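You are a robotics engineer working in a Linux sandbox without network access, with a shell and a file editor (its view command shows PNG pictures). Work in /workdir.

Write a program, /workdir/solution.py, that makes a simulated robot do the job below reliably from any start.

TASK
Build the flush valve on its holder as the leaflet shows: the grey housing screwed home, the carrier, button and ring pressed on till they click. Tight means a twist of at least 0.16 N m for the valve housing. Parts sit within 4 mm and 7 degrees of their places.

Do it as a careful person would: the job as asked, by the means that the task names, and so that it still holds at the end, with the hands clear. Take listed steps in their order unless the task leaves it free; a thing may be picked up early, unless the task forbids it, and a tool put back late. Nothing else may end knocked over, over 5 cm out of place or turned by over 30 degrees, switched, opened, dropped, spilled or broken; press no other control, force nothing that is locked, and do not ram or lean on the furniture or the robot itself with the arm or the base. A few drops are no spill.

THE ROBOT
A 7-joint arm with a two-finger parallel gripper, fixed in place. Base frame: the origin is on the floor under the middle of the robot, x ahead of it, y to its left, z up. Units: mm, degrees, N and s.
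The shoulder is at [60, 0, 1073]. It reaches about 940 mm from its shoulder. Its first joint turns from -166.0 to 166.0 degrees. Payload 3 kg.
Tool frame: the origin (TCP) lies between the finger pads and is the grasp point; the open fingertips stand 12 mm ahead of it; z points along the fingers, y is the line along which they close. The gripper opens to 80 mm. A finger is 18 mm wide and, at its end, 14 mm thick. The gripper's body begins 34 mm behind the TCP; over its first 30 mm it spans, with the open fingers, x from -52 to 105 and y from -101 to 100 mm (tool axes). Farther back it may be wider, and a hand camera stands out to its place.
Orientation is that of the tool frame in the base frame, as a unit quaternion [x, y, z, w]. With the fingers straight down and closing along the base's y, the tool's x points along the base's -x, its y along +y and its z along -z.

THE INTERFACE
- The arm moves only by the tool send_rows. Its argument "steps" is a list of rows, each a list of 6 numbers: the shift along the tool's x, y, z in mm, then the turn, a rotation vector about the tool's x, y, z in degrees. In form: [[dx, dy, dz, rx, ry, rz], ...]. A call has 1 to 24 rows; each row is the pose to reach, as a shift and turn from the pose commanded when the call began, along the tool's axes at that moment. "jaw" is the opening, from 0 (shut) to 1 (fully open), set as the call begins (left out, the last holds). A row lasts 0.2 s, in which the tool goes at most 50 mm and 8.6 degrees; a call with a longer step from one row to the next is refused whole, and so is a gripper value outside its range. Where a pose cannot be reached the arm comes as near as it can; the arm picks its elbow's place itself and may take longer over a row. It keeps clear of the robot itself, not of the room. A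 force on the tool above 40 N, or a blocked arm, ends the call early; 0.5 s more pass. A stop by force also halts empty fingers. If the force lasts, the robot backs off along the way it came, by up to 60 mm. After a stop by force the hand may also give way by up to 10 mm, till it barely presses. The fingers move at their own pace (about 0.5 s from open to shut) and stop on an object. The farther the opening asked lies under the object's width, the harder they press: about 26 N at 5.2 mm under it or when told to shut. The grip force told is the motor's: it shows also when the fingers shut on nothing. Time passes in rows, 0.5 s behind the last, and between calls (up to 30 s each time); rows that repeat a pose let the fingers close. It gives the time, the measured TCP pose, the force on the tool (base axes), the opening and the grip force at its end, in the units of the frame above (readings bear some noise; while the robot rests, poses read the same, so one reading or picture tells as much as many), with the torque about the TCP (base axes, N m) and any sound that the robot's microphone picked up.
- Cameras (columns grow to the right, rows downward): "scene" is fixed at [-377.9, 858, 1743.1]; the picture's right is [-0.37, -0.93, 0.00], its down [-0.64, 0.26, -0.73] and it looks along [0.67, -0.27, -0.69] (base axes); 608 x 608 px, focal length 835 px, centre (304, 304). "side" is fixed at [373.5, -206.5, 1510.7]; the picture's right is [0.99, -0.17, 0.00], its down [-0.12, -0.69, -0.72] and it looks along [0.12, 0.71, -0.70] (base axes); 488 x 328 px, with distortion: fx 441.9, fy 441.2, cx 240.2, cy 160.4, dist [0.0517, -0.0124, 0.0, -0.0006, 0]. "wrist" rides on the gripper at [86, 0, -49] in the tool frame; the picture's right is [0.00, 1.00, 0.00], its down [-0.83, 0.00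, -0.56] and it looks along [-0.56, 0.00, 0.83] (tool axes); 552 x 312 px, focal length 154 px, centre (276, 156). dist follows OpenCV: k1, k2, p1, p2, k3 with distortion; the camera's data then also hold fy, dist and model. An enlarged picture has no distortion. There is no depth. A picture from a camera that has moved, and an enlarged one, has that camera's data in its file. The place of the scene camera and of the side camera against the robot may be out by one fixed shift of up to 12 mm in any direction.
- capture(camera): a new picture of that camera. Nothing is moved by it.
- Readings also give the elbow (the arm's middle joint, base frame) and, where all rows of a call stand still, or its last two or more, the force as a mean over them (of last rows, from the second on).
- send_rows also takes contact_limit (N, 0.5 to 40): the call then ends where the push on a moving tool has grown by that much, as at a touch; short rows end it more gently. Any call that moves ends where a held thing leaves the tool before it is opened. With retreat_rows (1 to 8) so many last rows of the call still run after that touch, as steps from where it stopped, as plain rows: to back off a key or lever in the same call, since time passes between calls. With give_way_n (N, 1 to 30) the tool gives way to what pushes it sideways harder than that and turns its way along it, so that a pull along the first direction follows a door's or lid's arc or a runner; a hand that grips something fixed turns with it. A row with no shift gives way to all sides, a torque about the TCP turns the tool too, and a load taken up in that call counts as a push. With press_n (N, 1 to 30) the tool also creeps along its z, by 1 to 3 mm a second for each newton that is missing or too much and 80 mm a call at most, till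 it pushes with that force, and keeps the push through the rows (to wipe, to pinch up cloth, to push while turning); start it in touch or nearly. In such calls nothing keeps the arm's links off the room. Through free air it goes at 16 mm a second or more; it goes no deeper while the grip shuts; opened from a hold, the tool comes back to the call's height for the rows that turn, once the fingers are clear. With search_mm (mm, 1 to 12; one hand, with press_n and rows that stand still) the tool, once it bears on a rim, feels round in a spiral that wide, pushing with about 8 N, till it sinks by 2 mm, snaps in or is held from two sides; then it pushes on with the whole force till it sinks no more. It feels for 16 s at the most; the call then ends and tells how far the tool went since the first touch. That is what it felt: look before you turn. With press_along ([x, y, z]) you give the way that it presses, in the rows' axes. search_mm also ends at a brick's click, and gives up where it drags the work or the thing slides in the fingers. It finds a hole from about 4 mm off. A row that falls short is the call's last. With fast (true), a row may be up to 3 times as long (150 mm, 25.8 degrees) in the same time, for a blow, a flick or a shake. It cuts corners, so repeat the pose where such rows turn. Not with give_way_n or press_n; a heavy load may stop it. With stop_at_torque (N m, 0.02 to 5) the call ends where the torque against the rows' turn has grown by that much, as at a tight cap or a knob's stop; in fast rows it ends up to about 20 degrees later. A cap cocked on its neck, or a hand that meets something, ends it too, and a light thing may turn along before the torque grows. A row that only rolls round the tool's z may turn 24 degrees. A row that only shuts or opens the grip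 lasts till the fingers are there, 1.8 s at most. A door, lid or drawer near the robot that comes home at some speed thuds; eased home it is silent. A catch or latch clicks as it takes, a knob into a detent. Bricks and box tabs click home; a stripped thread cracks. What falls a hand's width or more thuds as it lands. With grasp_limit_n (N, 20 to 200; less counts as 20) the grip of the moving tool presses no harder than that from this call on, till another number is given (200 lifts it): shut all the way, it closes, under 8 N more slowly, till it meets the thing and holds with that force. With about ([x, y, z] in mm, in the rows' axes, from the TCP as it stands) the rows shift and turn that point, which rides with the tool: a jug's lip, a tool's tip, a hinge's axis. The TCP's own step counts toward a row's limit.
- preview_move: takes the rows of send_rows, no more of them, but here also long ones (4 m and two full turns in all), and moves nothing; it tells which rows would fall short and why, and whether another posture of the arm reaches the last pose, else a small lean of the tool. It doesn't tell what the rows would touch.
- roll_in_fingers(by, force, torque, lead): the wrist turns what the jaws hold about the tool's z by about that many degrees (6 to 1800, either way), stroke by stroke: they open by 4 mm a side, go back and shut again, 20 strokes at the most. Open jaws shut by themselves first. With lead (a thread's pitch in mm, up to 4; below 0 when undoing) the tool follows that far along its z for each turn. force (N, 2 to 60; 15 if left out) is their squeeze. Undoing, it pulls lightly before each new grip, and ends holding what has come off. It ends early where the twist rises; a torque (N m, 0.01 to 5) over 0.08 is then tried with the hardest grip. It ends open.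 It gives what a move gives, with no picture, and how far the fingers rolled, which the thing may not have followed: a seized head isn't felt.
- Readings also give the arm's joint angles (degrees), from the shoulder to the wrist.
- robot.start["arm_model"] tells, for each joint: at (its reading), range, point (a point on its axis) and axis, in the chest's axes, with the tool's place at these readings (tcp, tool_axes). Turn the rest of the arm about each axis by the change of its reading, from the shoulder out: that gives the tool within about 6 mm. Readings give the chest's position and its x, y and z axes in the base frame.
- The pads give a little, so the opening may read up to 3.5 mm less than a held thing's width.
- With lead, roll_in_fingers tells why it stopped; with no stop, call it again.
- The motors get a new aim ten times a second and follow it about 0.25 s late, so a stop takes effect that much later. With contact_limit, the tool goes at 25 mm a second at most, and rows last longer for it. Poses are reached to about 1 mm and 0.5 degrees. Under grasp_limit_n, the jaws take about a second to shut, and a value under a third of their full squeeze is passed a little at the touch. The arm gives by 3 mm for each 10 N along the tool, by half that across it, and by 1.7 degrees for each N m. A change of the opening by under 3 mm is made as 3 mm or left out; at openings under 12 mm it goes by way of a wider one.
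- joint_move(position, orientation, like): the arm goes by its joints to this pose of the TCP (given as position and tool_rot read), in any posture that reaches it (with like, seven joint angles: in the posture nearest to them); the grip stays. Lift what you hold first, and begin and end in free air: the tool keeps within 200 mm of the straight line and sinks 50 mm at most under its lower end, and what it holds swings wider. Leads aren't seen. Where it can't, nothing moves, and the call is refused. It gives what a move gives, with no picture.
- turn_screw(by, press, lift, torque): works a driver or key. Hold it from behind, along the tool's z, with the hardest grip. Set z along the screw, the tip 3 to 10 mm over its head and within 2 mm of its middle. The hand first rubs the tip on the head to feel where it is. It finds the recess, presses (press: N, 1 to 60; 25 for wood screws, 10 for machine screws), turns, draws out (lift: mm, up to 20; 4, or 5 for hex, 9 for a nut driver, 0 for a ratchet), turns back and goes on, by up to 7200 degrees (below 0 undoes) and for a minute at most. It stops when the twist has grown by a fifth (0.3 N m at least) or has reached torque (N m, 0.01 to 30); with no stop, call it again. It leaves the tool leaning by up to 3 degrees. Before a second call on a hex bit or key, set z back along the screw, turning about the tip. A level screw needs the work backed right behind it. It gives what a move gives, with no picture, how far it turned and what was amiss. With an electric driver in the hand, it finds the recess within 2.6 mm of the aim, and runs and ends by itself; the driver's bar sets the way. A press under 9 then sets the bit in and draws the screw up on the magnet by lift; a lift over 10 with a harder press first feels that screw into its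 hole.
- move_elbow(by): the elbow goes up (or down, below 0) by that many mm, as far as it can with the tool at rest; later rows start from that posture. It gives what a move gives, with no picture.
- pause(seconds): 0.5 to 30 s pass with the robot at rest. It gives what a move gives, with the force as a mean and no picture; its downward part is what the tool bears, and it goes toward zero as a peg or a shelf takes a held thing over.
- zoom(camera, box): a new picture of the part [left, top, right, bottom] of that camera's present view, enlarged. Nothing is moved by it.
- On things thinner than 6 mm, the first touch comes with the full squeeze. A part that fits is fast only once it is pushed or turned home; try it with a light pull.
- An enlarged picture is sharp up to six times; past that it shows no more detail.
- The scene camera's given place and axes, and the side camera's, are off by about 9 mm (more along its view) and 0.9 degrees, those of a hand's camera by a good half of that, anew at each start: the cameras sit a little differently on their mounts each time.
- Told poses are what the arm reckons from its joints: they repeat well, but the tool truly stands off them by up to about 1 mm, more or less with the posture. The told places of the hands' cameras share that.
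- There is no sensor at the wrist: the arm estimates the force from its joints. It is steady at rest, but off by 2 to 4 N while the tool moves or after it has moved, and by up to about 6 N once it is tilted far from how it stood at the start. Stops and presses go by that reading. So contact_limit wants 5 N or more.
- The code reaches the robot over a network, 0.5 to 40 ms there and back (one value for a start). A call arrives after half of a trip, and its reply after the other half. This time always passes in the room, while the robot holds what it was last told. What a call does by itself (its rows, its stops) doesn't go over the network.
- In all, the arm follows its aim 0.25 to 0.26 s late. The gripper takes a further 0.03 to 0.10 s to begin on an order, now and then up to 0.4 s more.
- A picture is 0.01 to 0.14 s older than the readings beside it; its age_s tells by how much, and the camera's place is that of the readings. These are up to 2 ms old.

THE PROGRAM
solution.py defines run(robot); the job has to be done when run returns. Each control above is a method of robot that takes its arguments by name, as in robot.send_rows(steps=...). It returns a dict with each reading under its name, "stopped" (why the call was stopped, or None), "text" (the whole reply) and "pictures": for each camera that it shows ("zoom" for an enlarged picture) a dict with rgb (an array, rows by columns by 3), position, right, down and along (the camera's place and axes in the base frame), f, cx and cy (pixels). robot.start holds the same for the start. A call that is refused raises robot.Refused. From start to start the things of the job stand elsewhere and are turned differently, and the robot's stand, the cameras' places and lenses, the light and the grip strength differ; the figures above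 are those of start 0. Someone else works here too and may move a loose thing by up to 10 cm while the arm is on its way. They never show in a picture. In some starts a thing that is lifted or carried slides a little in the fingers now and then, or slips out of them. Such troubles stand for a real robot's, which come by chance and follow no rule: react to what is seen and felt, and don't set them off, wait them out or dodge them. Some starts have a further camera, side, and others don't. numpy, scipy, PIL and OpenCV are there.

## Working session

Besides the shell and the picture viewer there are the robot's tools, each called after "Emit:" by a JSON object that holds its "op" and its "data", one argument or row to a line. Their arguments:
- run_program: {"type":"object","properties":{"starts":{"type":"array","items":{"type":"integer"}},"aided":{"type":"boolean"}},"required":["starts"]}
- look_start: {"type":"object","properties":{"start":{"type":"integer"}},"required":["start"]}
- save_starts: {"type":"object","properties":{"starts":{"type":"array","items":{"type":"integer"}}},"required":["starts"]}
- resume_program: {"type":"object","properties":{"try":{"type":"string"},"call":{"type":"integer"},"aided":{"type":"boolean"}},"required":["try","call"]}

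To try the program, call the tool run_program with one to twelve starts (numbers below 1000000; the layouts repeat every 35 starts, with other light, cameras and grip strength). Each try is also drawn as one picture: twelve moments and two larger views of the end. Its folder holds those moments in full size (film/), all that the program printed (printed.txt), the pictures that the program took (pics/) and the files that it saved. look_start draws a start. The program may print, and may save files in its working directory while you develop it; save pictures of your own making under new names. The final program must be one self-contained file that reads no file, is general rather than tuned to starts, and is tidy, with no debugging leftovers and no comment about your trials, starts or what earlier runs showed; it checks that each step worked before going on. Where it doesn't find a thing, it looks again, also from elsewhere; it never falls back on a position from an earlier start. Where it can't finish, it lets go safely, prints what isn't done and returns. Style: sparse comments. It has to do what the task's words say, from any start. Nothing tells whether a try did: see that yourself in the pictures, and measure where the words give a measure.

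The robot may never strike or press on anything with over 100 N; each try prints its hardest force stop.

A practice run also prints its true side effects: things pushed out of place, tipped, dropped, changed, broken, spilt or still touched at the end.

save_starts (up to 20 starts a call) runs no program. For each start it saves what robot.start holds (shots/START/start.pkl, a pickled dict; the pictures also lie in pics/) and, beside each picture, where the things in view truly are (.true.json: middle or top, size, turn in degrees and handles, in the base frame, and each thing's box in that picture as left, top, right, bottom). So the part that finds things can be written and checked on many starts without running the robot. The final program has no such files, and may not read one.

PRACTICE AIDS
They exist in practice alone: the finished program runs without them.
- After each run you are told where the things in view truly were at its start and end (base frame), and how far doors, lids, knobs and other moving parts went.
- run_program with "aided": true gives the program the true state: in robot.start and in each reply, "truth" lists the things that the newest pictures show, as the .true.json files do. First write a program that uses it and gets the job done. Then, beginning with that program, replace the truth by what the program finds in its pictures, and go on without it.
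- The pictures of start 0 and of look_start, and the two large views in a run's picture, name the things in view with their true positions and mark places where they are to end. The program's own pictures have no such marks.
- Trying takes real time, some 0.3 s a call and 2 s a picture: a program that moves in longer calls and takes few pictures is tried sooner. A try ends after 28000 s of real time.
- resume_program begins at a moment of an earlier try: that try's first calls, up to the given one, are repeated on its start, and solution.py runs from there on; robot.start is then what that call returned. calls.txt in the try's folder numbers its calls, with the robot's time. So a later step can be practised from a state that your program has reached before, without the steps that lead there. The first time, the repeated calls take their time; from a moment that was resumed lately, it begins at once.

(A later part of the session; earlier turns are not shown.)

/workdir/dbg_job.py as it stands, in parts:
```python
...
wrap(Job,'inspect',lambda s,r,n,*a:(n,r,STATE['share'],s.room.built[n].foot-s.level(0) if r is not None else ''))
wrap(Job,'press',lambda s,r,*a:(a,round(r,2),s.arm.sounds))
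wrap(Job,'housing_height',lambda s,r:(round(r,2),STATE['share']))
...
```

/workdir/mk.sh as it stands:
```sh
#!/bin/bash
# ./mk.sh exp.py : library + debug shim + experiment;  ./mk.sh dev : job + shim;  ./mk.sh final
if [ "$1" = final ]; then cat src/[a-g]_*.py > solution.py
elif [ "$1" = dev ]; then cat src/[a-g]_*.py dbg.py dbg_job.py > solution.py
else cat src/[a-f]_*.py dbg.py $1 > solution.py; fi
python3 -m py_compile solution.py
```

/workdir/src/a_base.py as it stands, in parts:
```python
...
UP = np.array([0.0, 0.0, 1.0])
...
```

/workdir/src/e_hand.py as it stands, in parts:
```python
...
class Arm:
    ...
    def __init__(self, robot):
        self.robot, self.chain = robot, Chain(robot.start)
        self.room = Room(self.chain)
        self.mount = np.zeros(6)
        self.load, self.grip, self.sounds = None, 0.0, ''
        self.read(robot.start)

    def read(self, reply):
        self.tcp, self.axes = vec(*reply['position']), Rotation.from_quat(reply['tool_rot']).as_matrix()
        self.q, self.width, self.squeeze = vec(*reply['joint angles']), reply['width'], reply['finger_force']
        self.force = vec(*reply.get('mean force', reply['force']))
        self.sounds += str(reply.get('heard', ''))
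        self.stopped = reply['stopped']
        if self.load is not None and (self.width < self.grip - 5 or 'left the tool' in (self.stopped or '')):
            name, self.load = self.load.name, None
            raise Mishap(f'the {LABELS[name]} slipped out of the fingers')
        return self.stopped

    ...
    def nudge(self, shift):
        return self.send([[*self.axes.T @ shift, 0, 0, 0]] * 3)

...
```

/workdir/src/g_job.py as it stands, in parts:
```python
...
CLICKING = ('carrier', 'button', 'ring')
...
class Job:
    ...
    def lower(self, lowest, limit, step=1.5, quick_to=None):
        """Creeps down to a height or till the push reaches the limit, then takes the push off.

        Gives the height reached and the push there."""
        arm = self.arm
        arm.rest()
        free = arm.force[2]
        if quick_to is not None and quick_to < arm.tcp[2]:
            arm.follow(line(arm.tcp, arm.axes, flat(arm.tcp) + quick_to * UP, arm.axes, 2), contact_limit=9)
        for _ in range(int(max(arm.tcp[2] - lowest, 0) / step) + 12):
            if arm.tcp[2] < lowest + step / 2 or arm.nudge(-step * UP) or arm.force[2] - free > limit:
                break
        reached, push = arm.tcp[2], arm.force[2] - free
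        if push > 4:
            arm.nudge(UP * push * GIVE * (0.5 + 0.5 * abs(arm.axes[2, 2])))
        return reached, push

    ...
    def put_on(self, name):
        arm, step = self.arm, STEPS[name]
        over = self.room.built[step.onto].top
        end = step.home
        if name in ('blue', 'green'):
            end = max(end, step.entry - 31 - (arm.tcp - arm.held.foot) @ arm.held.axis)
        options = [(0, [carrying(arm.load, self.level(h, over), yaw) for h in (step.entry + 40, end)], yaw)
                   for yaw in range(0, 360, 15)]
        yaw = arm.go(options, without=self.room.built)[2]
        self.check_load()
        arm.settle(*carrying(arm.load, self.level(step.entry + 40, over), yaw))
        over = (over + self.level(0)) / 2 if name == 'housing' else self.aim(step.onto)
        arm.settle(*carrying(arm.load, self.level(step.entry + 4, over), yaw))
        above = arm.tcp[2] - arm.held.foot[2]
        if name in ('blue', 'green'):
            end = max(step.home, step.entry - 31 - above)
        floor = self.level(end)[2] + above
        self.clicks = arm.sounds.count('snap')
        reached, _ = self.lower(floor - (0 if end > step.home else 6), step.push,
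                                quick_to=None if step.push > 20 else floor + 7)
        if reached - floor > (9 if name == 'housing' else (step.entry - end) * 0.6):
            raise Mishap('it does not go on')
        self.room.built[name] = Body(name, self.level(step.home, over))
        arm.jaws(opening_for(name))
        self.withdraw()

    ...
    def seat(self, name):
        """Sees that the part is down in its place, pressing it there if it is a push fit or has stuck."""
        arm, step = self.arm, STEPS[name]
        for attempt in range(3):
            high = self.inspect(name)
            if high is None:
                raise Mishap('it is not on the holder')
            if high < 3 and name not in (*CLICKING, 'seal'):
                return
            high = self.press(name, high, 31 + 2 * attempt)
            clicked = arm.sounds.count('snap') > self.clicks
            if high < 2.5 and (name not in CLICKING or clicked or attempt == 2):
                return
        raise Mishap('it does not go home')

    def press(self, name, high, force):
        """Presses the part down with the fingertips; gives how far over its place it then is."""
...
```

```bash
cd /workdir && cat src/c_survey.py src/d_arm.py; cat runs/019_start0/log.txt | cut -c1-260 | head -120
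```

```text
# ---------------------------------------------------------------- finding things

def ramp(x, low, high):
    return np.clip((x - low) / (high - low), 0, 1)


def colours(view, table_colour):
    """For each colour, how much each pixel has it; judged against the table's colour."""
    d = view.log - table_colour.astype(np.float32)
    a, b, light = d[..., 0] - d[..., 1], d[..., 2] - d[..., 1], d.mean(2)
    table = 1 - ramp(np.hypot(a, b), 0.06, 0.12)
    small = cv2.resize(np.dstack([light * table, table]), None, fx=0.125, fy=0.125, interpolation=cv2.INTER_AREA)
    around = cv2.resize(cv2.GaussianBlur(small, (0, 0), 6), light.shape[::-1])
    light = light - around[..., 0] / (around[..., 1] + 0.003)
    blue = ramp(b - a, 0.4, 0.6)
    plain = ramp(b - a, 0.04, 0.14) * (1 - ramp(b - a, 0.5, 0.7)) * ramp(a + b, -0.4, -0.2)
    return {'table': table, 'red': ramp(a, 0.35, 0.55), 'green': ramp(-a - b, 0.35, 0.6), 'blue': blue,
            'dark': plain * ramp(-light, -0.1, 0.15), 'grey': plain * ramp(b - a, 0.12, 0.26),
            'white': plain * ramp(light, -0.25, 0.05)}


def grid(centre, reach, step, height):
    x, y = np.meshgrid(*[np.arange(c - reach, c + reach + 1, step) for c in centre[:2]])
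    return np.stack([x, y, np.full_like(x, height)], -1)


def peaks(score, places, apart, count):
    """Indices of the best scores whose places lie apart."""
    chosen = []
    for i in np.argsort(-score)[:3000]:
        if len(chosen) < count and all(np.linalg.norm(places[i] - places[k]) > apart for k in chosen):
            chosen.append(i)
    return chosen


def rectangle(length, width, step):
    x, y = np.meshgrid(np.linspace(-0.5, 0.5, int(length / step) + 2), np.linspace(-0.5, 0.5, int(width / step) + 2))
    return x.ravel() * length, y.ravel() * width


def leaflet_points(edge, yaw, along, up):
    """Points of the leaflet's board, whose lower edge has its middle at edge and which leans back toward yaw."""
    back, slope = heading(yaw), unit(vec(*LEAFLET[1:]))
    return edge + along[:, None] * np.cross(UP, back) + up[:, None] * (slope[0] * back + slope[1] * UP)


LEAFLET = (420, 190, 265)
BLOCK = (140, 110, 18)


class Survey:
    """Wide pictures of the table, and what they show."""

    def __init__(self, views, table, table_colour):
        self.views, self.table = views, table
        self.colours = [colours(view, table_colour) for view in views]
        self.open = []
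        for view in views:
            u, v = np.meshgrid(np.arange(0, view.size[0], 8), np.arange(0, view.size[1], 8))
            covered = view.behind_hand(view.on_plane(np.dstack([u, v]), table)).astype(np.uint8)
            self.open.append(1 - cv2.resize(covered, view.rgb.shape[1::-1]).astype(np.float32))

    def cover(self, points):
        """Takes the pixels of a known thing out of the search."""
        for view, mask in zip(self.views, self.open):
            hull = cv2.convexHull(np.clip(view.project(points), -9999, 9999).astype(np.int32))
            cv2.polylines(cv2.fillConvexPoly(mask, hull, 0), [hull], True, 0, 8)

    def sample(self, k, colour, points):
        """The colour's amount at the points in view k, and how far each is seen there."""
        view = self.views[k]
        uv = view.project(points)
        seen = lookup(self.open[k], uv) * ((uv > 0) & (uv < view.size - 1)).all(-1)
        return lookup(self.colours[k][colour], uv) * seen, seen

    def amount(self, colour, points, views=None):
        pairs = [self.sample(k, colour, points) for k in views or range(len(self.views))]
        return sum(a.sum(-1) for a, _ in pairs) / (sum(s.sum(-1) for _, s in pairs) + 0.2 * points.shape[-2])

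    def table_outline(self, centre):
        points = grid(centre, 900, 10, self.table)
        mask = (self.amount('table', points[..., None, :]) > 0.4).astype(np.uint8)
        mask = cv2.morphologyEx(mask, cv2.MORPH_OPEN, np.ones((5, 5), np.uint8))
        labels = cv2.connectedComponents(mask)[1]
        largest = np.bincount(labels[mask > 0]).argmax()
        return cv2.convexHull(points[labels == largest][:, :2].astype(np.float32))[:, 0]

    def leaflet(self, centre, facing):
        """The middle of the leaflet's lower edge and the way it leans, with a score."""
        width, height = LEAFLET[0], np.hypot(*LEAFLET[1:])
        along, up = np.linspace(-0.46, 0.46, 8) * width, np.linspace(0.04, 0.7, 4) * height

        def score(edges, yaw, rim):
            sides = np.repeat([-1, 1], len(up))
            inner = np.r_[along, sides * (width / 2 - rim)], np.r_[np.full(len(along), rim), up, up]
            outer = np.r_[along, sides * (width / 2 + rim)], np.r_[np.full(len(along), -rim), up, up]
            inner, outer = (edges[:, None] + leaflet_points(0, yaw, *p) for p in (inner, outer))
            return self.amount('white', inner) - self.amount('white', outer) + self.amount('table', outer[:, :8]) / 2

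        edge, yaw, best = centre, facing, 0.0
        for reach, step, swing, rim in ((500, 25, np.arange(-70, 71, 7), 20), (30, 5, np.arange(-9, 10, 1.5), 6)):
            edges = grid(edge, reach, step, self.table).reshape(-1, 3)
            scores = np.array([score(edges, yaw + s, rim) for s in swing])
            i, k = np.unravel_index(scores.argmax(), scores.shape)
            edge, yaw, best = edges[k], yaw + swing[i], scores.max()
        return edge, yaw, best

    def block_yaw(self, base):
        """The way the holder's long side runs."""
        t = np.linspace(-0.45, 0.45, 12)[:, None]

        def merit(yaw):
            a, b = heading(yaw) * BLOCK[0], heading(yaw + 90) * BLOCK[1]
            points = base.foot + np.vstack([s * u / 2 + t * w for u, w in ((a, b), (b, a)) for s in (-1, 1)])
            ways = np.repeat(unit(np.array([b, a])), 2 * len(t), 0)
            total = 0
            for view in self.views:
                uv = view.project(points)
                total += view.edge_merit(uv, unit(view.project(points + ways) - uv)[:, ::-1] * (1, -1)).mean()
            return total

        return max(np.arange(0, 180, 1.5), key=merit)

    def contrast(self, k, model, spots):
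        """For the model moved to each spot: how far it has its colour in view k, and its surroundings do not."""
        shape = model.shape
        ray = unit(spots + model.middle - self.views[k].eye)
        side = unit(np.cross(model.axis, ray) + 1e-6)
        fore = np.cross(ray, side)
        half = shape.height / 2 * np.abs(fore @ model.axis)[:, None]
        end = half + shape.radius * np.abs(ray @ model.axis)[:, None] + 7
        beside = [s * (shape.radius + 7) * side + t * half * fore for s in (-1, 1) for t in (-0.7, 0, 0.7)]
        beside = (spots + model.middle)[:, None] + np.stack(beside + [end * fore, -end * fore], 1)
        inside = self.sample(k, shape.colour, spots[:, None] + model.placed(shape.paint))[0].mean(1)
        return inside * (1 - self.amount(shape.colour, beside, [k])) ** 2

    def find(self, name, places, axes=(UP,)):
        """The part's likeliest poses with their scores, best first; its middle is over one of the places."""
        shape, found = SHAPES[name], []
        for k in range(len(self.views)):
            poses, scores = [np.zeros((0, 6))], [np.zeros(0)]
            for axis in axes:
                lift = shape.height / 2 if abs(axis[2]) > 0.5 else shape.radius
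                model = Body(name, UP * lift - axis * shape.height / 2, axis)
                probes = model.placed(shape.paint[::max(len(shape.paint) // 7, 1)])
                spots = places[self.amount(shape.colour, places[:, None] + probes, [k]) > 0.14]
                if len(spots):
                    scores.append(self.contrast(k, model, spots))
                    poses.append(np.hstack([spots + model.foot, spots + model.top]))
            poses, scores = np.vstack(poses), np.concatenate(scores)
            for i in peaks(scores, poses, 25, 10):
                if scores[i] > 0.12:
                    found.append(self.judge(Body(name, poses[i, :3], poses[i, 3:] - poses[i, :3]), k))
        return sorted(found, key=lambda pair: -pair[0])

    def judge(self, body, k):
        """Settles the body on the edges of view k, and scores it by edges and colour in all views that show it."""
        body = slide([self.views[k]], search(self.views[k], body, 7, step=1.4)[0])[0]
        scores = []
        for i, view in enumerate(self.views):
            here, merit = search(view, body, 3)
            amount, seen = self.sample(i, body.shape.colour, here.placed(body.shape.paint))
            if seen.mean() > 0.7 or i == k:
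                scores.append(max(merit, 0) * np.sqrt(amount.mean()))
        return (max(scores) + np.mean(scores)) / 2, body


def right_way_round(view, housing):
    """The housing, with its foot at the end that has the windows."""
    toward = view.eye - housing.middle
    toward = unit(toward - (toward @ housing.axis) * housing.axis)
    phi = np.linspace(-0.9, 0.9, 60)[:, None]
    wall = housing.shape.radius * (np.cos(phi) * toward + np.sin(phi) * np.cross(housing.axis, toward))
    lower, upper = (np.mean([np.abs(np.diff(lookup(view.log, view.project(housing.at(h) + wall)), axis=0)).sum()
                             for h in heights]) for heights in (range(22, 42, 3), range(60, 80, 3)))
    return housing if lower > upper else Body(housing.name, housing.top, -housing.axis)


def slide(views, body, others=(), rise=0.01):
    """Refines a body that rests on the table: its place, and its heading if it lies."""
    lying = abs(body.axis[2]) < 0.5

    def place(x):
        axis = turn(UP * x[3]) @ body.axis
        return [Body(body.name, body.middle + x[:3] - axis * body.shape.height / 2, axis)]

    x, share = adjust([(view, 0, others) for view in views], place, [10, 10, rise, 10 if lying else 0.01],
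                      reaches=(4, 2.5, 1.3, 0.7) if lying else (2, 1.2, 0.7))
    return place(x)[0], share


def within(outline, points, margin):
    """Which points lie at least margin inside a convex outline."""
    sides = np.roll(outline, -1, 0) - outline
    inward = unit(sides[:, ::-1] * (-1, 1))
    inward *= np.sign(((outline.mean(0) - outline) * inward).sum(1))[:, None]
    return (points[:, :2] @ inward.T - (outline * inward).sum(1)).min(1) > margin

# ---------------------------------------------------------------- the arm

class Chain:
    """The arm's kinematics, for many postures at once."""

    def __init__(self, start):
        model = start['arm_model']
        chest, axes = vec(*start['chest position']), np.array(start['chest axes'], float).T
        self.at, (self.low, self.high) = vec(*model['at']), np.array(model['range'], float).T
        self.points = chest + np.array(model['point']) @ axes.T
        self.axes = unit(np.array(model['axis']) @ axes.T)
        self.tcp = chest + axes @ vec(*model['tcp'])
        self.tool = Rotation.from_quat(start['tool_rot']).as_matrix()
        self.cross = [np.cross(np.eye(3), a) for a in self.axes]
        self.shoulder = self.points[0]

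    def forward(self, q):
        """Tool place and axes, and each joint's point and axis."""
        d = np.radians(q - self.at)[..., None, None]
        rot, shift = np.tile(np.eye(3), (len(q), 1, 1)), np.zeros((len(q), 3))
        points, axes = [], []
        for i, k in enumerate(self.cross):
            points.append(rot @ self.points[i] + shift)
            axes.append(rot @ self.axes[i])
            rot = rot @ (np.eye(3) + np.sin(d[:, i]) * k + (1 - np.cos(d[:, i])) * (k @ k))
            shift = points[-1] - rot @ self.points[i]
        return rot @ self.tcp + shift, rot @ self.tool, np.stack(points, 1), np.stack(axes, 1)

    def margin(self, q):
        return np.minimum(q - self.low, self.high - q).min(-1)

    def solve(self, tcp, tool, q, rounds=40, ease=30.0):
        """Postures near q that reach the poses, kept off the joints' ends; and which of them do reach."""
        q = np.array(np.broadcast_to(q, (len(tcp), 7)), float)
        for k in range(rounds + 1):
            p, rot, points, axes = self.forward(q)
            miss = np.hstack([(tcp - p) / 300, Rotation.from_matrix(tool @ rot.transpose(0, 2, 1)).as_rotvec()])
            size = np.linalg.norm(miss, axis=1, keepdims=True)
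            if k == rounds:
                return q, size[:, 0] < 0.004
            jac = np.concatenate([np.cross(axes, p[:, None] - points) / 300, axes], 2)
            inverse = jac @ np.linalg.inv(jac.transpose(0, 2, 1) @ jac + (0.05 * size[..., None] ** 2 + 1e-4) * np.eye(6))
            away = np.radians(np.maximum(self.low + ease - q, 0) - np.maximum(q - self.high + ease, 0))
            away *= 0.5 * (k < rounds - 3)
            step = away + (inverse @ (miss - (away[:, None] @ jac)[:, 0])[..., None])[..., 0]
            step *= np.minimum(1, 0.4 / np.maximum(np.abs(step).max(1, keepdims=True), 1e-9))
            q = np.clip(q + np.degrees(step), self.low + 1, self.high - 1)

    def balls(self, q):
        """Centres and radii of balls that cover the elbow, forearm and wrist."""
        tcp, tool, points, axes = self.forward(q)
        balls = [(points[:, 3] + out * axes[:, 3], 62) for out in (-55, 55)]
        balls += [(points[:, 4] - back * axes[:, 4] + out * axes[:, 5], radius) for back, out, radius in FOREARM]
        balls += [(tcp - back * tool[..., 2], radius) for back, radius in WRIST]
        return np.stack([centre for centre, _ in balls], 1), vec(*[radius for _, radius in balls])

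    def seeds(self, tcp):
        toward = bearing(tcp - self.shoulder)
        return np.array([[toward - 0.8 * q3, 30, q3, 95, q5, 60, q7]
                         for q3 in (0, -35, 35) for q5 in (0, -85, 85) for q7 in (-160, -45, 70)], float)


FOREARM = [(384, 0, 62), (320, 0, 58), (260, 0, 58), (200, 35, 52), (140, 70, 42), (80, 85, 40), (0, 80, 54), (0, 0, 56)]
WRIST = [(135, 48), (165, 50), (200, 58), (245, 52)]
TALLEST = 165.0


def hand_boxes(opening, load=None):
    """Middles and half sizes of boxes in the tool frame: four for the fingers, then palm, camera, wrist and load."""
    gap, boxes = opening / 2, []
    for s in (-1, 1):
        boxes += [((-9.5, s * gap, -10), (9.5, s * (gap + 15), 12)), ((-11, s * (gap + 3), -36), (11, s * (gap + 27), -8))]
    boxes += [((-27, -103, -110), (27, 103, -34)), ((-54, -20, -105), (110, 20, -34)), ((-34, -92, -155), (34, 0, -100))]
    if load is not None:
        boxes.append((load.skin.min(0), load.skin.max(0)))
    boxes = np.array(boxes, float)
    return boxes.mean(1), np.abs(boxes[:, 1] - boxes[:, 0]) / 2


def box_gap(points, boxes):
    out = np.maximum(np.abs(points[:, None] - boxes[0]) - boxes[1], 0)
    return np.sqrt((out * out).sum(-1).min())


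class Room:
    """What stands on the table, and how clear of it the arm is. Below the height unexplored anything may stand."""

    def __init__(self, chain):
        self.chain = chain
        self.table = chain.shoulder[2] - 333
        self.fixed, self.loose, self.built = [], {}, {}
        self.unexplored = TALLEST

    def bodies(self, *without):
        return [body for body in (*self.loose.values(), *self.built.values()) if body.name not in without]

    def cloud(self, *without):
        return np.vstack([np.zeros((1, 3)), *self.fixed, *[body.skin for body in self.bodies(*without)]])

    def hand_gaps(self, tcp, tool, boxes, cloud):
        middles, halves = boxes
        gaps = tcp[:, 2:] + tool[:, 2] @ middles.T - np.abs(tool[:, 2]) @ halves.T - self.table - self.unexplored
        gaps[:, :4] += 20 * (self.unexplored == 0)
        gaps = gaps.min(1)
        tree = cKDTree(cloud)
        for i, near in enumerate(tree.query_ball_point(tcp - 50 * tool[..., 2], 200)):
            if near:
                gaps[i] = min(gaps[i], box_gap((cloud[near] - tcp[i]) @ tool[i], boxes))
        return gaps

    def arm_gaps(self, q, cloud):
        centres, radii = self.chain.balls(q)
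        gaps = np.minimum(cKDTree(cloud).query(centres)[0], centres[..., 2] - self.table - self.unexplored)
        return (gaps - radii).min(1) - 6

    def gaps(self, q, boxes, cloud):
        return np.minimum(self.hand_gaps(*self.chain.forward(q)[:2], boxes, cloud), self.arm_gaps(q, cloud))

    def choose(self, options, boxes, cloud, now):
        """Of options (cost, poses to pass in turn, ...) the best that is reachable and clear.

        Gives it with the posture for its first pose, or None."""
        chain = self.chain
        tcp, tool = (np.array([[pose[k] for pose in option[1]] for option in options]) for k in (0, 1))
        gap = self.hand_gaps(tcp.reshape(-1, 3), tool.reshape(-1, 3, 3), boxes, cloud).reshape(len(options), -1).min(1)
        hope = np.minimum(gap, 20) - [option[0] for option in options]
        order = [i for i in np.argsort(-hope) if gap[i] > 5]
        best, best_merit = None, -np.inf
        while order and hope[order[0]] - 3 > best_merit:
            batch, order = order[:16], order[16:]
            q = np.vstack([chain.seeds(tcp[i, -1]) for i in batch])
            index = np.repeat(batch, len(q) // len(batch))
            strain = np.zeros(len(q))
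            for k in reversed(range(tcp.shape[1])):
                q, reached = chain.solve(tcp[index, k], tool[index, k], q)
                clear = self.arm_gaps(q, cloud)
                short = np.column_stack([25 - chain.margin(q), 20 - clear, (25 - q[:, 5]) / 2, (50 - q[:, 3]) / 2])
                strain = np.maximum(strain, np.maximum(short, 0).sum(1) + 0.12 * np.abs(q[:, 2]))
                strain[~reached | (clear < 4) | (chain.margin(q) < 3) | (q[:, 3] < 30)] = np.inf
            merit = hope[index] - strain - 0.02 * np.abs(q - now).max(1)
            if merit.max() > best_merit:
                best, best_merit = (options[index[merit.argmax()]], q[merit.argmax()]), merit.max()
        return best
[49s 41r #55] search_table [] {'housing': ([731.0, 275.0, 770.0], [1.0, -0.2, 0.0])}
[90s 61r #81] explore mount [-6.92 -0.83  7.69 -0.29  0.16  0.03] base [439.18 508.8  757.75] {'blue': [242.0, 709.0], 'green': [591.0, 534.0], 'seal': [464.0, 629.0], 'housing': [731.0, 275.0], 'pipe': [206.0, 631.0], 'carrier': [388.0, 676.0], 'ring': [658.0
[102s 69r #90] sight green [589.3  531.91 752.75] moved [-1.57 -1.61  0.  ] 1.0
[106s 71r #94] sight green [589.35 531.87 752.75] moved [ 0.05 -0.04  0.  ] 1.0
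[114s 76r #103] check_load green [ 0.43  0.14 26.87] [ -1.07  -0.41 -57.29] 0.99 w 41.2
[114s 76r #103] grasp green direct True w 41.2 ff 26.0 tilt 1 [43.8 56.   1.9 71.3 -2.1 53.1 46. ]
[121s 83r #108] check_load green [ 0.39  0.14 26.89] [ -1.11  -0.01 -57.29] 1.0 w 41.2
[137s 94r #123] lower 747.0:1 745.9:2 744.8:0 743.7:0 742.8:1 741.9:1 740.8:2 740.5:4 740.5:7 740.5:3 drift [0.1 0.2] F [-1.16 -0.68  3.16]
[140s 95r #125] set_down [544.  320.1 817.4]
[150s 102r #133] sight seal [462.95 627.14 743.75] moved [-0.63 -1.82  0.  ] 0.99
[155s 104r #137] sight seal [462.97 626.98 743.75] moved [ 0.03 -0.16  0.  ] 1.0
[164s 109r #146] check_load seal [-1.18 -0.03 15.12] [  1.63   0.11 -57.28] 1.0 w 43.0
[164s 109r #146] grasp seal direct True w 43.0 ff 25.3 tilt 0 [51.  56.7  8.8 72.8 -9.1 51.5 34.3]
[170s 115r #151] check_load seal [-0.53 -0.04 14.78] [ -0.28   0.46 -57.3 ] 1.0 w 43.0
[173s 118r #156] aim base [ 0.33  0.12 70.  ] 0.97
[225s 164r #203] lower 830.3:1 828.8:2 827.3:2 825.8:2 824.4:2 823.2:3 822.7:5 822.3:7 822.3:10 822.3:12 822.1:16 820.3:17 818.0:13 816.4:14 814.5:12 812.7:13 811.8:13 810.1:12 808.4:12 807.2:14 805.8:13 804.1:13 802.4:12 801.4:12 799.2:13 798.2:13 796.1:13 79
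[230s 167r #207] inspect seal 0.31078146060531253 0.93 [ 0.03  0.44 24.  ]
[258s 210r #230] lower 793.4:3 792.2:2 790.3:1 789.9:3 789.9:6 789.8:10 789.6:13 789.6:16 789.6:18 789.5:22 789.5:25 789.5:28 789.5:31 789.5:33 789.4:37 789.6:17 drift [0.5 1. ] F [-3.63 -0.93 16.61]
[260s 211r #231] press ('seal', np.float64(0.31078146060531253), 31) -0.35 
[268s 215r #240] sight pipe [203.21 628.36 814.75] moved [-2.64 -2.23  0.  ] 0.99
[273s 217r #244] sight pipe [203.1  628.44 814.75] moved [-0.11  0.08  0.  ] 0.93
[281s 222r #253] check_load pipe [  2.4   -0.39 142.04] [ -0.54   0.29 -57.3 ] 0.82 w 25.4
[281s 222r #253] grasp pipe direct True w 25.4 ff 26.2 tilt 0 [ 76.1  27.2   1.2 105.1  -1.1  47.8  75.7]
[286s 226r #257] check_load pipe [  1.38  -0.32 146.09] [ -0.6    0.13 -57.3 ] 0.98 w 25.4
[289s 228r #262] aim seal [ 0.86  1.2  32.  ] 0.92
[313s 247r #281] lower 795.2:2 793.8:2 792.6:0 790.5:2 790.2:4 790.2:6 790.1:10 790.1:12 790.1:15 790.1:17 789.9:21 789.6:22 789.7:10 drift [0.7 0.1] F [-2.06 -0.78 10.23]
[317s 250r #285] inspect pipe -0.03410029577730711 1.0 [-0.13 -0.4  32.  ]
[325s 254r #292] sight blue [241.61 706.92 759.75] moved [-0.02 -1.62  0.  ] 1.0
[330s 255r #296] sight blue [241.52 707.08 759.75] moved [-0.09  0.16  0.  ] 1.0
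[335s 259r #302] check_load blue [ 0.22  0.11 42.  ] [ -0.98  -0.05 -57.29] 1.0 w 45.6
[335s 259r #302] grasp blue direct True w 45.6 ff 26.0 tilt 0 [75.5 50.1  0.2 80.  -0.1 49.9 75.4]
[342s 265r #307] check_load blue [ 0.02  0.06 42.13] [ -1.16   0.05 -57.29] 1.0 w 45.1
[344s 266r #310] aim pipe [ -0.23  -0.22 182.  ] 1.0
[362s 284r #322] lower 871.8:1 870.9:1 869.6:2 867.9:1 866.0:0 drift [ 0.  -0.1] F [-2.03  1.57  0.28]
[367s 287r #326] inspect blue 0.36770164906113223 0.98 [-0.08 -0.25 36.  ]
[380s 295r #335] sight housing [729.46 273.45 768.75] moved [-1.79 -1.39  0.  ] 0.84
[386s 298r #339] sight housing [729.38 273.34 768.75] moved [-0.09 -0.11  0.  ] 0.91
[392s 303r #345] check_load housing [-75.45  -0.34  -0.98] [57.3   0.35  0.  ] 0.98 w 57.9
[392s 303r #345] grasp housing direct True w 57.9 ff 26.5 tilt 0 [  17.8   54.6    4.7   74.    -5.    51.7 -146.5]
[394s 305r #346]    ! send_rows [759.6, 270.1, 891.8] [18.6, 47.9, 3.6, 73.0, -3.3, 59.2, -147.3] stopped in row 4: the held thing left the tool; the commanded pose is now the measured one {}
[394s 305r #346] PRINT housing: the housing slipped out of the fingers
[407s 314r #361] search_table [] {'green': ([545.0, 320.0, 753.0], [0.0, 0.0, 1.0]), 'housing': ([707.0, 287.0, 769.0], [1.0, -0.2, 0.0])}
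[417s 320r #367] sight housing [706.22 287.   768.75] moved [-0.78 -0.34  0.  ] 0.76
[423s 323r #371] sight housing [706.21 285.98 768.75] moved [-0.   -1.02  0.  ] 0.74
[429s 328r #377] check_load housing [-74.77  -3.26  -1.42] [57.24  2.56  0.12] 1.0 w 58.6
[429s 328r #377] grasp housing direct True w 58.6 ff 25.9 tilt 0 [  17.2   51.3    7.2   80.3   -7.7   48.9 -144.5]
[438s 337r #382] check_load housing [-74.87  -2.77  -0.79] [57.26  2.2  -0.24] 0.99 w 58.6
[471s 372r #401] lower 774.5:2 774.5:5 774.5:10 774.5:13 774.4:17 774.4:10 drift [-0.3 -0.1] F [-3.42 -1.39  9.94]
[481s 378r #407] housing_height 4.72 1.0
[496s 389r #418] housing_height 4.3 0.99
[508s 399r #426] housing_height 3.89 1.0
[524s 409r #437] housing_height 3.36 0.96
[539s 417r #448] housing_height 2.89 0.97
[553s 427r #457] housing_height 2.97 0.99
[568s 436r #467] housing_height 2.41 0.95
[583s 449r #478] housing_height 1.95 0.99
[599s 460r #489] housing_height 1.58 0.99
[613s 471r #500] housing_height 1.2 0.99
[627s 482r #509] housing_height 0.81 1.0
[635s 487r #516]    ! send_rows [436.8, 508.9, 847.6] [77.9, 43.8, -8.0, 112.3, -102.8, 78.4, -22.2] stopped in row 8: the torque grew by the amount asked; the commanded pose is now the measured one {}
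[638s 490r #520] housing_height 0.78 0.96
[645s 495r #526]    ! send_rows [440.0, 508.9, 847.7] [77.8, 41.3, -9.9, 117.4, -114.4, 74.4, -16.8] stopped in row 4: the torque grew by the amount asked; the commanded pose is now the measured one {}
[648s 497r #530] housing_height 0.81 0.97
[661s 504r #538] sight green [545.8  319.77 752.75] moved [0.46 0.17 0.  ] 0.99
[666s 506r #542] sight green [545.86 319.84 752.75] moved [0.06 0.07 0.  ] 1.0
[671s 510r #548] check_load green [ 0.42 -0.01 26.74] [  0.15   0.07 -57.3 ] 0.99 w 41.0
[671s 510r #548] grasp green direct True w 41.0 ff 26.1 tilt 0 [ 41.9  30.5  -8.2 119.8   8.2  30.2 -50.6]
[678s 516r #552] check_load green [ 0.84 -0.   26.56] [ -1.37   0.13 -57.28] 1.0 w 40.6
[678s 517r #554] aim pipe [ -0.18  -0.17 182.  ] 1.0
[693s 541r #563] lower 888.0:2 886.0:3 884.9:2 883.5:2 881.4:1 drift [-0.4  0. ] F [-1.29  0.23  1.24]
[698s 544r #567] inspect green -0.7311410498671194 1.0 [  0.34   0.11 112.  ]
[704s 548r #572] sight carrier [386.73 673.36 756.55] moved [-0.84 -2.43  0.  ] 0.96
[709s 551r #576] sight carrier [386.82 673.86 756.55] moved [0.08 0.5  0.  ] 0.84
[715s 556r #582] check_load carrier [ 0.65  0.09 35.63] [  0.49  -0.15 -57.3 ] 0.95 w 9.0
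[715s 556r #582] grasp carrier direct True w 9.0 ff 26.2 tilt 0 [ 62.9  54.8   1.9  72.1  -2.   53.5 -28.9]
[721s 562r #586] check_load carrier [ 0.74  0.06 35.56] [  0.48  -0.08 -57.3 ] 0.99 w 9.0
[722s 563r #588] aim pipe [ -0.22  -0.16 182.  ] 0.98
[746s 615r #611]    ! send_rows [439.7, 509.6, 959.6] [60.1, 21.9, -7.5, 105.9, 3.4, 52.5, 6.3]  {'heard': 'snap'}
[754s 638r #618] lower 941.8:1 940.1:2 939.2:2 937.7:2 935.6:1 935.2:3 934.3:5 933.7:6 932.9:8 929.9:6 929.9:8 929.9:9 929.2:12 928.9:15 928.4:16 928.4:18 928.0:19 924.0:15 924.0:18 924.0:19 924.0:23 924.0:24 923.9:28 924.1:29 924.2:15 drift [0.1 0.4] F [-1.73
[759s 645r #622] inspect carrier 0.5154107413674183 0.94 [ -0.27   0.12 166.  ]
[771s 653r #632]    ! send_rows [438.5, 509.4, 959.8] [59.4, 21.7, -6.6, 106.2, 3.0, 52.4, 6.6] stopped in row 2: the force on the tool passed its limit at 40 N (the readings are from after the stop); the commanded pose is now {}
[771s 653r #632] lower 950.7:2 949.4:3 947.9:2 947.8:4 947.8:2 drift [0.  0.3] F [-1.5  0.6  1.8]
[772s 655r #633] press ('carrier', np.float64(0.5154107413674183), 31) 1.05 snap
[782s 660r #639] sight button [402.89 366.22 748.45] moved [-0.15 -0.5   0.  ] 1.0
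[787s 662r #643] sight button [403.1  366.56 748.45] moved [0.21 0.34 0.  ] 1.0
[794s 667r #652] check_load button [ 1.16 -0.01 14.64] [  0.3    0.09 -57.3 ] 1.0 w 22.3
[794s 667r #652] grasp button direct True w 22.3 ff 24.7 tilt 0 [ 89.8  30.7 -38.  133.3  42.3  28.  -29.7]
[804s 676r #657] check_load button [ 0.86 -0.01 14.75] [  0.51   0.09 -57.3 ] 1.0 w 22.3
[806s 678r #661] aim carrier [  0.36   0.46 199.6 ] 0.98
[825s 711r #678]    ! send_rows [440.9, 510.4, 962.0] [50.1, 21.9, 3.4, 105.3, -1.3, 53.0, 9.1]  {'heard': 'snap'}
[834s 740r #686] lower 960.7:2 958.6:3 957.0:2 956.0:1 954.5:0 952.0:1 951.3:1 949.7:1 948.6:3 948.5:6 948.4:7 948.2:10 948.1:12 948.0:14 947.2:15 947.1:17 947.1:21 946.9:22 944.7:23 944.7:25 944.7:28 944.7:30 944.7:16 drift [0.6 0.6] F [-1.94  0.73 16.1 ]
[839s 747r #690] inspect button 0.4797997870383597 1.0 [  0.08   0.58 189.  ]
[866s 795r #715] lower 968.4:3 967.1:2 965.7:2 965.1:5 965.1:7 965.0:9 965.0:10 965.1:13 965.0:15 965.0:19 965.0:21 965.0:24 964.9:26 965.0:29 964.8:30 964.8:34 964.9:37 964.9:20 drift [0.5 0.9] F [-1.76 -1.36 19.71]
[868s 797r #716] press ('button', np.float64(0.4797997870383597), 31) 0.75 snapsnap
[876s 802r #722] sight ring [657.29 204.78 746.25] moved [-1.1  -0.55  0.  ] 1.0
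[881s 804r #726] sight ring [657.58 205.16 746.26] moved [0.3  0.38 0.  ] 0.99
[888s 809r #734] check_load ring [ 0.65  0.04 14.8 ] [  0.15  -0.11 -57.3 ] 1.0 w 49.2
[888s 809r #734] grasp ring direct True w 49.2 ff 25.9 tilt 0 [ 23.6  38.   -4.8 107.6   4.8  34.6 -33. ]
[894s 813r #736]    ! send_rows [534.0, 425.0, 986.1] [41.9, 20.0, -0.1, 104.3, 0.5, 55.8, -5.0] stopped in row 12: the held thing left the tool; the commanded pose is now the measured one {'heard': 'thud'}
[894s 813r #736] PRINT ring: the ring slipped out of the fingers
[900s 821r #748] search_table [] {'ring': ([528.0, 427.0, 746.0], [0.0, 0.0, 1.0])}
[908s 825r #753] sight ring [527.02 426.45 746.25] moved [-0.52 -0.32  0.  ] 0.99
[913s 828r #757] sight ring [527.05 426.6  746.25] moved [0.03 0.14 0.  ] 0.94
[921s 833r #766] check_load ring [-0.1   0.09 14.96] [  0.01  -0.17 -57.3 ] 1.0 w 49.0
[921s 833r #766] grasp ring direct True w 49.0 ff 26.2 tilt 0 [ 32.   38.5  10.6 107.7 -11.4  34.8 -82.8]
[930s 842r #771] check_load ring [-0.02  0.13 14.94] [ -0.06  -0.15 -57.3 ] 1.0 w 48.5
[933s 845r #776] aim carrier [  0.17   0.5  199.6 ] 0.99
[960s 896r #801]    ! send_rows [440.2, 509.9, 962.6] [50.3, 21.4, 3.3, 106.1, -1.8, 52.0, -155.4]  {'heard': 'snap'}
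[967s 917r #807] lower 966.3:0 965.1:1 962.9:1 962.0:2 960.6:3 959.4:3 956.8:2 955.9:2 954.5:2 952.3:3 951.3:2 950.0:3 949.0:5 948.9:7 948.8:10 948.8:12 948.7:13 948.5:17 948.4:18 947.7:19 947.4:21 946.1:21 946.0:25 946.0:26 945.9:29 945.9:14 drift [1.3 1.4] F
[971s 920r #811] inspect ring 1.237638679956035 0.99 [  0.45   0.49 189.  ]
[998s 977r #835] lower 964.7:1 963.6:1 961.0:2 960.7:3 960.7:6 960.7:9 960.8:11 960.7:14 960.8:15 960.7:18 960.7:20 960.8:23 960.9:25 960.9:28 960.9:30 960.9:34 960.9:17 drift [0.6 0.4] F [-2.76 -0.48 16.71]
[999s 980r #836] press ('ring', np.float64(1.237638679956035), 31) 1.15 snapsnapthudsnap
[999s 980r #836] PRINT The flush valve is built.
```

```bash
cd /workdir && python3 - <<'E'
import re
p='src/g_job.py'; s=open(p).read()
s=s.replace('''        """Creeps down to a height or till the push reaches the limit, then takes the push off.
''','''        """Creeps down to a height, or till the push reaches the limit or there is a click; then takes the push off.
''')
s=s.replace('''        free = arm.force[2]
        if quick_to''','''        free, clicks = arm.force[2], arm.clicks
        if quick_to''')
s=s.replace('''            if arm.tcp[2] < lowest + step / 2 or arm.nudge(-step * UP) or arm.force[2] - free > limit:
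                break
''','''            if arm.tcp[2] < lowest + step / 2 or arm.nudge(-step * UP):
                break
            if arm.force[2] - free > limit or arm.clicks > clicks:
                break
''')
s=s.replace("self.clicks = arm.sounds.count('snap')","self.clicks = arm.clicks")
s=s.replace('''            if high < 3 and name not in (*CLICKING, 'seal'):
                return
            high = self.press(name, high, 31 + 2 * attempt)
            clicked = arm.sounds.count('snap') > self.clicks
            if high < 2.5 and (name not in CLICKING or clicked or attempt == 2):
''','''            if high < 3 and name != 'seal' and (name not in CLICKING or arm.clicks > self.clicks):
                return
            high = self.press(name, high, 29 + 2 * attempt)
            if high < 2.5 and (name not in CLICKING or arm.clicks > self.clicks or attempt == 2):
''')
open(p,'w').write(s)
p='src/e_hand.py'; s=open(p).read()
s=s.replace("self.load, self.grip, self.sounds = None, 0.0, ''","self.load, self.grip, self.clicks = None, 0.0, 0")
s=s.replace("self.sounds += str(reply.get('heard', ''))","self.clicks += str(reply.get('heard', '')).count('snap')")
open(p,'w').write(s)
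s=open('dbg_job.py').read().replace('s.arm.sounds','s.arm.clicks'); open('dbg_job.py','w').write(s)
E
./mk.sh dev
```

```text
(no output)
```

Emit:
{"op": "run_program", "data": {
  "starts": [1,2,3,4],
  "aided": true
}}

```text
start 1: the program ran to its end; ended at 849 s after 718 calls; force stops 0; side effects: none; picture: runs/020_start1/film.png
truly, at the start (base frame, mm): valve seal middle [286.0, 553.0, 744.0], turned 153.0 degrees; overflow pipe middle [448.0, 415.0, 815.0], turned -112.0 degrees; large float middle [442.0, 669.0, 760.0], turned 175.0 degrees; small float middle [695.0, 437.0, 753.0], turned 128.0 degrees; valve housing middle [548.0, 602.0, 769.0], turned 34.0 degrees; button carrier middle [393.0, 531.0, 757.0], turned 16.0 degrees; half flush button middle [481.0, 311.0, 749.0], turned 88.0 degrees; full flush ring middle [686.0, 336.0, 746.0], turned 126.0 degrees
truly, at the end (base frame, mm): valve seal middle [509.0, 510.0, 786.0], turned 145.0 degrees; overflow pipe middle [509.0, 509.0, 865.0], turned -161.0 degrees; large float middle [508.0, 509.0, 814.0], turned 154.0 degrees; small float middle [510.0, 509.0, 883.0], turned 138.0 degrees; valve housing middle [509.0, 509.0, 820.0], turned -144.0 degrees; button carrier middle [509.0, 509.0, 941.0], turned 33.0 degrees; half flush button middle [509.0, 509.0, 956.0], turned 112.0 degrees; full flush ring middle [509.0, 509.0, 954.0], turned 158.0 degrees
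The flush valve is built.

start 2: the program ran to its end; ended at 1109 s after 979 calls; force stops 1, the hardest at 40 N; side effects: none; picture: runs/020_start2/film.png
truly, at the start (base frame, mm): valve seal middle [99.0, 617.0, 744.0], turned -112.0 degrees; overflow pipe middle [164.0, 654.0, 815.0], turned 139.0 degrees; large float middle [241.0, 667.0, 760.0], turned -46.0 degrees; small float middle [494.0, 572.0, 753.0], turned 24.0 degrees; valve housing middle [461.0, 385.0, 769.0], turned -48.0 degrees; button carrier middle [306.0, 752.0, 757.0], turned -150.0 degrees; half flush button middle [564.0, 340.0, 749.0], turned 24.0 degrees; full flush ring middle [387.0, 315.0, 746.0], turned 15.0 degrees
truly, at the end (base frame, mm): valve seal middle [368.0, 510.0, 786.0], turned 53.0 degrees; overflow pipe middle [367.0, 509.0, 865.0], turned 104.0 degrees; large float middle [368.0, 509.0, 814.0], turned -61.0 degrees; small float middle [367.0, 509.0, 883.0], turned 16.0 degrees; valve housing middle [368.0, 509.0, 820.0], turned -118.0 degrees; button carrier middle [367.0, 509.0, 941.0], turned -178.0 degrees; half flush button middle [367.0, 509.0, 956.0], turned 50.0 degrees; full flush ring middle [367.0, 509.0, 954.0], turned 32.0 degrees
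seal: it does not go on
seal: it does not go on
seal: it does not go on
seal: it does not go on
The flush valve is built.

start 3: the program ran to its end; ended at 942 s after 820 calls; force stops 0; side effects: none; picture: runs/020_start3/film.png
truly, at the start (base frame, mm): valve seal middle [684.0, 438.0, 744.0], turned -110.0 degrees; overflow pipe middle [479.0, 593.0, 815.0], turned -39.0 degrees; large float middle [419.0, 662.0, 760.0], turned -134.0 degrees; small float middle [607.0, 275.0, 753.0], turned -88.0 degrees; valve housing middle [444.0, 476.0, 769.0], turned -179.0 degrees; button carrier middle [491.0, 699.0, 757.0], turned -48.0 degrees; half flush button middle [667.0, 584.0, 749.0], turned -150.0 degrees; full flush ring middle [706.0, 336.0, 746.0], turned -155.0 degrees
truly, at the end (base frame, mm): valve seal middle [580.0, 509.0, 786.0], turned -71.0 degrees; overflow pipe middle [580.0, 509.0, 865.0], turned -64.0 degrees; large float middle [580.0, 509.0, 814.0], turned -165.0 degrees; small float middle [580.0, 509.0, 883.0], turned -115.0 degrees; valve housing middle [580.0, 509.0, 820.0], turned 105.0 degrees; button carrier middle [580.0, 509.0, 941.0], turned -164.0 degrees; half flush button middle [580.0, 509.0, 956.0], turned 106.0 degrees; full flush ring middle [580.0, 509.0, 954.0], turned -167.0 degrees
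The flush valve is built.

start 4: the program ran to its end; ended at 1339 s after 1331 calls; force stops 0; side effects: none; picture: runs/020_start4/film.png
truly, at the start (base frame, mm): valve seal middle [306.0, 707.0, 744.0], turned 142.0 degrees; overflow pipe middle [216.0, 651.0, 815.0], turned 82.0 degrees; large float middle [153.0, 837.0, 760.0], turned 168.0 degrees; small float middle [440.0, 588.0, 753.0], turned 91.0 degrees; valve housing middle [410.0, 267.0, 769.0], turned -5.0 degrees; button carrier middle [31.0, 707.0, 757.0], turned -15.0 degrees; half flush button middle [272.0, 397.0, 749.0], turned -159.0 degrees; full flush ring middle [464.0, 434.0, 746.0], turned 144.0 degrees
truly, at the end (base frame, mm): valve seal middle [297.0, 510.0, 786.0], turned 158.0 degrees; overflow pipe middle [297.0, 509.0, 865.0], turned 81.0 degrees; large float middle [651.0, 89.0, 764.0], turned 30.0 degrees; small float middle [440.0, 588.0, 753.0], turned 91.0 degrees; valve housing middle [410.0, 267.0, 769.0], turned -5.0 degrees; button carrier middle [31.0, 707.0, 757.0], turned -15.0 degrees; half flush button middle [272.0, 397.0, 749.0], turned -159.0 degrees; full flush ring middle [464.0, 434.0, 746.0], turned 144.0 degrees
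large float: the large float slipped out of the fingers
large float: no good grip was found
large float: no good grip was found
large float: no good grip was found
large float: it is not where it was
large float: no good grip was found
large float: no good grip was found
large float: no good grip was found
large float: no good grip was found
large float: no good grip was found
the large float could not be fitted. Not done: large float, housing, small float, carrier, button, ring
```

```bash
cd /workdir; grep -n -B1 -A3 "seal" runs/020_start2/log.txt | cut -c1-420 | head -70
```

```text
1-[48s 50r #57] search_table [] {'housing': ([461.0, 385.0, 770.0], [-0.7, -0.7, 0.0])}
2:[90s 68r #85] explore mount [-0.05 -3.31  4.8  -0.17  0.24  0.37] base [368.13 509.27 758.42] {'blue': [243.0, 667.0], 'green': [495.0, 572.0], 'seal': [100.0, 618.0], 'housing': [461.0, 385.0], 'pipe': [165.0, 655.0], 'carrier': [309.0, 756.0], 'ring': [387.0, 316.0], 'button': [565.0, 339.0]}
3-[101s 76r #93] sight green [494.52 572.41 753.42] moved [-0.46  0.66  0.  ] 1.0
4-[106s 78r #97] sight green [494.73 572.51 753.42] moved [0.21 0.1  0.  ] 0.99
5-[113s 83r #106] check_load green [ 0.5  -0.12 26.12] [  0.03   0.17 -57.3 ] 0.99 w 40.2
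--
9-[142s 111r #128] set_down [603.9 199.  816.1]
10:[163s 122r #142] sight seal [ 99.9  617.36 744.42] moved [-0.3  -0.15  0.  ] 0.98
11:[168s 125r #146] sight seal [ 99.79 617.32 744.42] moved [-0.11 -0.04  0.  ] 1.0
12:[174s 130r #152] check_load seal [-1.27 -0.03 14.17] [  0.89   0.23 -57.29] 1.0 w 42.3
13:[174s 130r #152] grasp seal direct True w 42.3 ff 31.8 tilt 0 [  79.5   36.5    6.8  110.8   -7.5   33.4 -160. ]
14:[181s 138r #158] check_load seal [-1.51 -0.04 14.31] [  1.13   0.39 -57.29] 1.0 w 42.3
15-[184s 140r #163] aim base [ 0.06  0.1  70.  ] 0.96
16-[204s 158r #181] lower 830.9:-1 829.3:-1 827.8:-1 826.4:-1 825.9:2 825.7:4 825.4:8 825.2:10 824.9:12 824.0:15 823.6:18 823.0:20 822.6:22 822.2:25 822.1:9 drift [-0.8 -0.2] F [-6.56 -2.51  8.68]
17:[204s 158r #181] PRINT seal: it does not go on
18:[210s 164r #188] check_load seal [-5.65  0.28 20.84] [ -1.25  -0.79 -57.28] 0.95 w 42.3
19-[213s 166r #193] aim base [-0.02 -0.06 70.  ] 0.98
20-[238s 183r #217] lower 831.1:-2 830.0:0 828.4:0 827.0:1 825.6:-0 824.0:-0 821.8:0 820.9:0 819.7:2 819.7:5 819.7:8 819.6:11 819.6:13 819.6:17 819.6:19 819.5:22 819.4:24 818.9:27 818.8:9 drift [0.4 1.8] F [3.43 2.43 8.81]
21:[238s 183r #217] PRINT seal: it does not go on
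22:[253s 194r #227] check_load seal [-9.52  0.7  25.44] [ -0.7   -2.58 -57.24] 0.9 w 42.3
23-[278s 209r #250] lower 747.4:-0 746.5:-1 745.4:0 744.6:-1 743.5:-2 742.3:-1 741.3:0 740.4:-1 739.5:-0 738.2:0 737.2:0 736.2:1 735.2:1 734.1:1 733.2:0 732.5:0 732.4:2 732.4:4 732.3:6 732.3:1 drift [-0.1  0. ] F [ 0.36 -1.42  1.24]
24-[280s 210r #252] set_down [644.7  47.9 806.6]
25:[286s 212r #259] sight seal [643.7   50.03 744.42] moved [8.82 0.22 0.  ] 0.92
26:[290s 214r #263] sight seal [643.56  50.1  744.42] moved [-0.14  0.07  0.  ] 0.98
27:[298s 220r #272] check_load seal [-1.9   0.05 14.08] [ -0.72  -0.49 -57.29] 0.92 w 42.6
28:[298s 220r #272] grasp seal direct True w 42.6 ff 31.1 tilt 0 [   1.4   32.5    3.3  118.4   -2.8   29.4 -178.2]
29:[309s 231r #280] check_load seal [-1.73  0.1  13.98] [ -0.21  -0.96 -57.29] 0.99 w 42.6
30-[312s 234r #285] aim base [ 0.19  0.18 70.  ] 0.98
31-[336s 255r #308] lower 831.1:-0 829.4:-1 827.8:-1 826.4:-0 824.7:-0 823.5:1 823.5:5 823.5:7 823.4:11 823.3:13 823.0:15 822.4:18 822.2:21 821.2:23 820.7:23 819.3:24 818.8:26 818.7:8 drift [-0.2  0.1] F [-1.33 -2.08  8.49]
32:[336s 255r #308] PRINT seal: it does not go on
33:[342s 263r #315] check_load seal [-7.19  0.3  19.68] [  2.12  -1.47 -57.24] 0.95 w 42.3
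34-[345s 266r #320] aim base [-0.51 -0.19 70.  ] 0.98
35-[372s 294r #345] lower 830.8:-1 829.2:-0 827.8:-1 826.2:0 824.6:-2 823.2:-0 821.7:-1 820.2:0 819.2:2 819.2:5 819.1:7 819.0:11 818.9:13 818.8:17 818.6:20 817.1:18 816.7:22 816.3:24 815.5:26 815.4:10 drift [-3.5 -0.8] F [-5.77 -7.41  9.89]
36:[372s 294r #345] PRINT seal: it does not go on
37:[387s 309r #356] check_load seal [-13.36   0.56  25.79] [  2.6   -0.82 -57.24] 0.83 w 42.3
38-[411s 328r #379] lower 746.8:0 745.8:-0 745.0:-1 743.7:-1 742.8:-0 741.6:-0 740.7:0 739.5:0 739.6:1 738.2:-1 737.1:0 736.0:-3 734.8:-2 734.1:-2 732.9:-2 731.9:-2 730.8:-2 729.8:-2 drift [-0.4 -1.4] F [-1.95 -1.02 -1.77]
39-[414s 329r #381] set_down [629.3  40.8 806.6]
40:[419s 333r #388] sight seal [629.29  39.71 744.42] moved [-4.93 -9.03  0.  ] 0.98
41:[424s 335r #392] sight seal [629.48  39.68 744.42] moved [ 0.19 -0.04  0.  ] 1.0
42:[432s 341r #401] check_load seal [-1.78  0.02 14.03] [  1.34  -0.22 -57.28] 1.0 w 42.9
43:[432s 341r #401] grasp seal direct True w 42.9 ff 31.4 tilt 0 [  5.1  30.6  -1.  121.9   0.5  27.3 -46. ]
44:[444s 353r #409] check_load seal [-1.96  0.04 14.12] [  1.53  -0.16 -57.28] 0.99 w 42.9
45-[447s 356r #414] aim base [ 0.06  0.06 70.  ] 0.95
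46-[499s 408r #463] lower 830.4:-2 829.2:-1 827.6:-0 826.1:0 824.6:1 824.0:3 823.6:3 822.8:5 822.8:8 822.2:11 822.0:14 819.9:12 819.5:13 819.0:14 817.2:15 816.5:17 814.6:15 813.5:15 811.8:15 810.3:14 808.5:16 807.2:15 805.4:15 804.6:15 802.2:15 801.3:15 799.3:15 798.5:16 796.3:15 795.4:15 793.4:15 792.4:15 790.7:16 789.3:15 787.4:17 786.3:15 784.8:16 783.6:16 781.7:15 781.2:18 781.1:20 780.9:23 780.8:25 780.8:8 drift
47:[504s 412r #467] inspect seal 0.3387650270717586 0.93 [-0.35 -0.17 24.  ]
48-[530s 440r #489] lower 794.6:0 793.0:0 791.3:2 790.6:2 790.6:5 790.5:9 790.4:11 790.4:14 790.3:18 790.5:20 790.4:24 790.4:26 790.4:29 790.4:32 790.6:12 drift [0.7 0.4] F [ 0.82 -1.38 12.01]
49:[532s 441r #490] press ('seal', np.float64(0.3387650270717586), 29) -0.02 0
50-[540s 446r #498] sight pipe [164.65 654.68 815.42] moved [-0.09 -0.03  0.  ] 1.0
51-[545s 449r #502] sight pipe [164.74 654.71 815.42] moved [0.09 0.02 0.  ] 0.99
52-[553s 455r #511] check_load pipe [  0.81   0.87 131.51] [ -0.13  -0.41 -57.3 ] 0.99 w 25.2
--
54-[558s 461r #515] check_load pipe [  1.19   0.89 130.98] [  0.18  -0.49 -57.3 ] 0.97 w 25.2
55:[560s 464r #520] aim seal [ 0.01  0.34 32.  ] 0.97
56-[582s 488r #538] lower 795.6:-1 794.5:-1 793.1:-1 791.3:-2 791.1:1 791.0:5 790.9:7 790.9:11 790.9:15 790.9:16 790.8:20 790.9:8 drift [0.6 0.4] F [-1.27 -0.75  8.48]
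57-[586s 492r #542] inspect pipe -0.14981272701493253 0.98 [ 0.45 -0.25 32.  ]
58-[593s 496r #549] sight blue [241.96 666.56 760.42] moved [-0.57 -0.19  0.  ] 1.0
```

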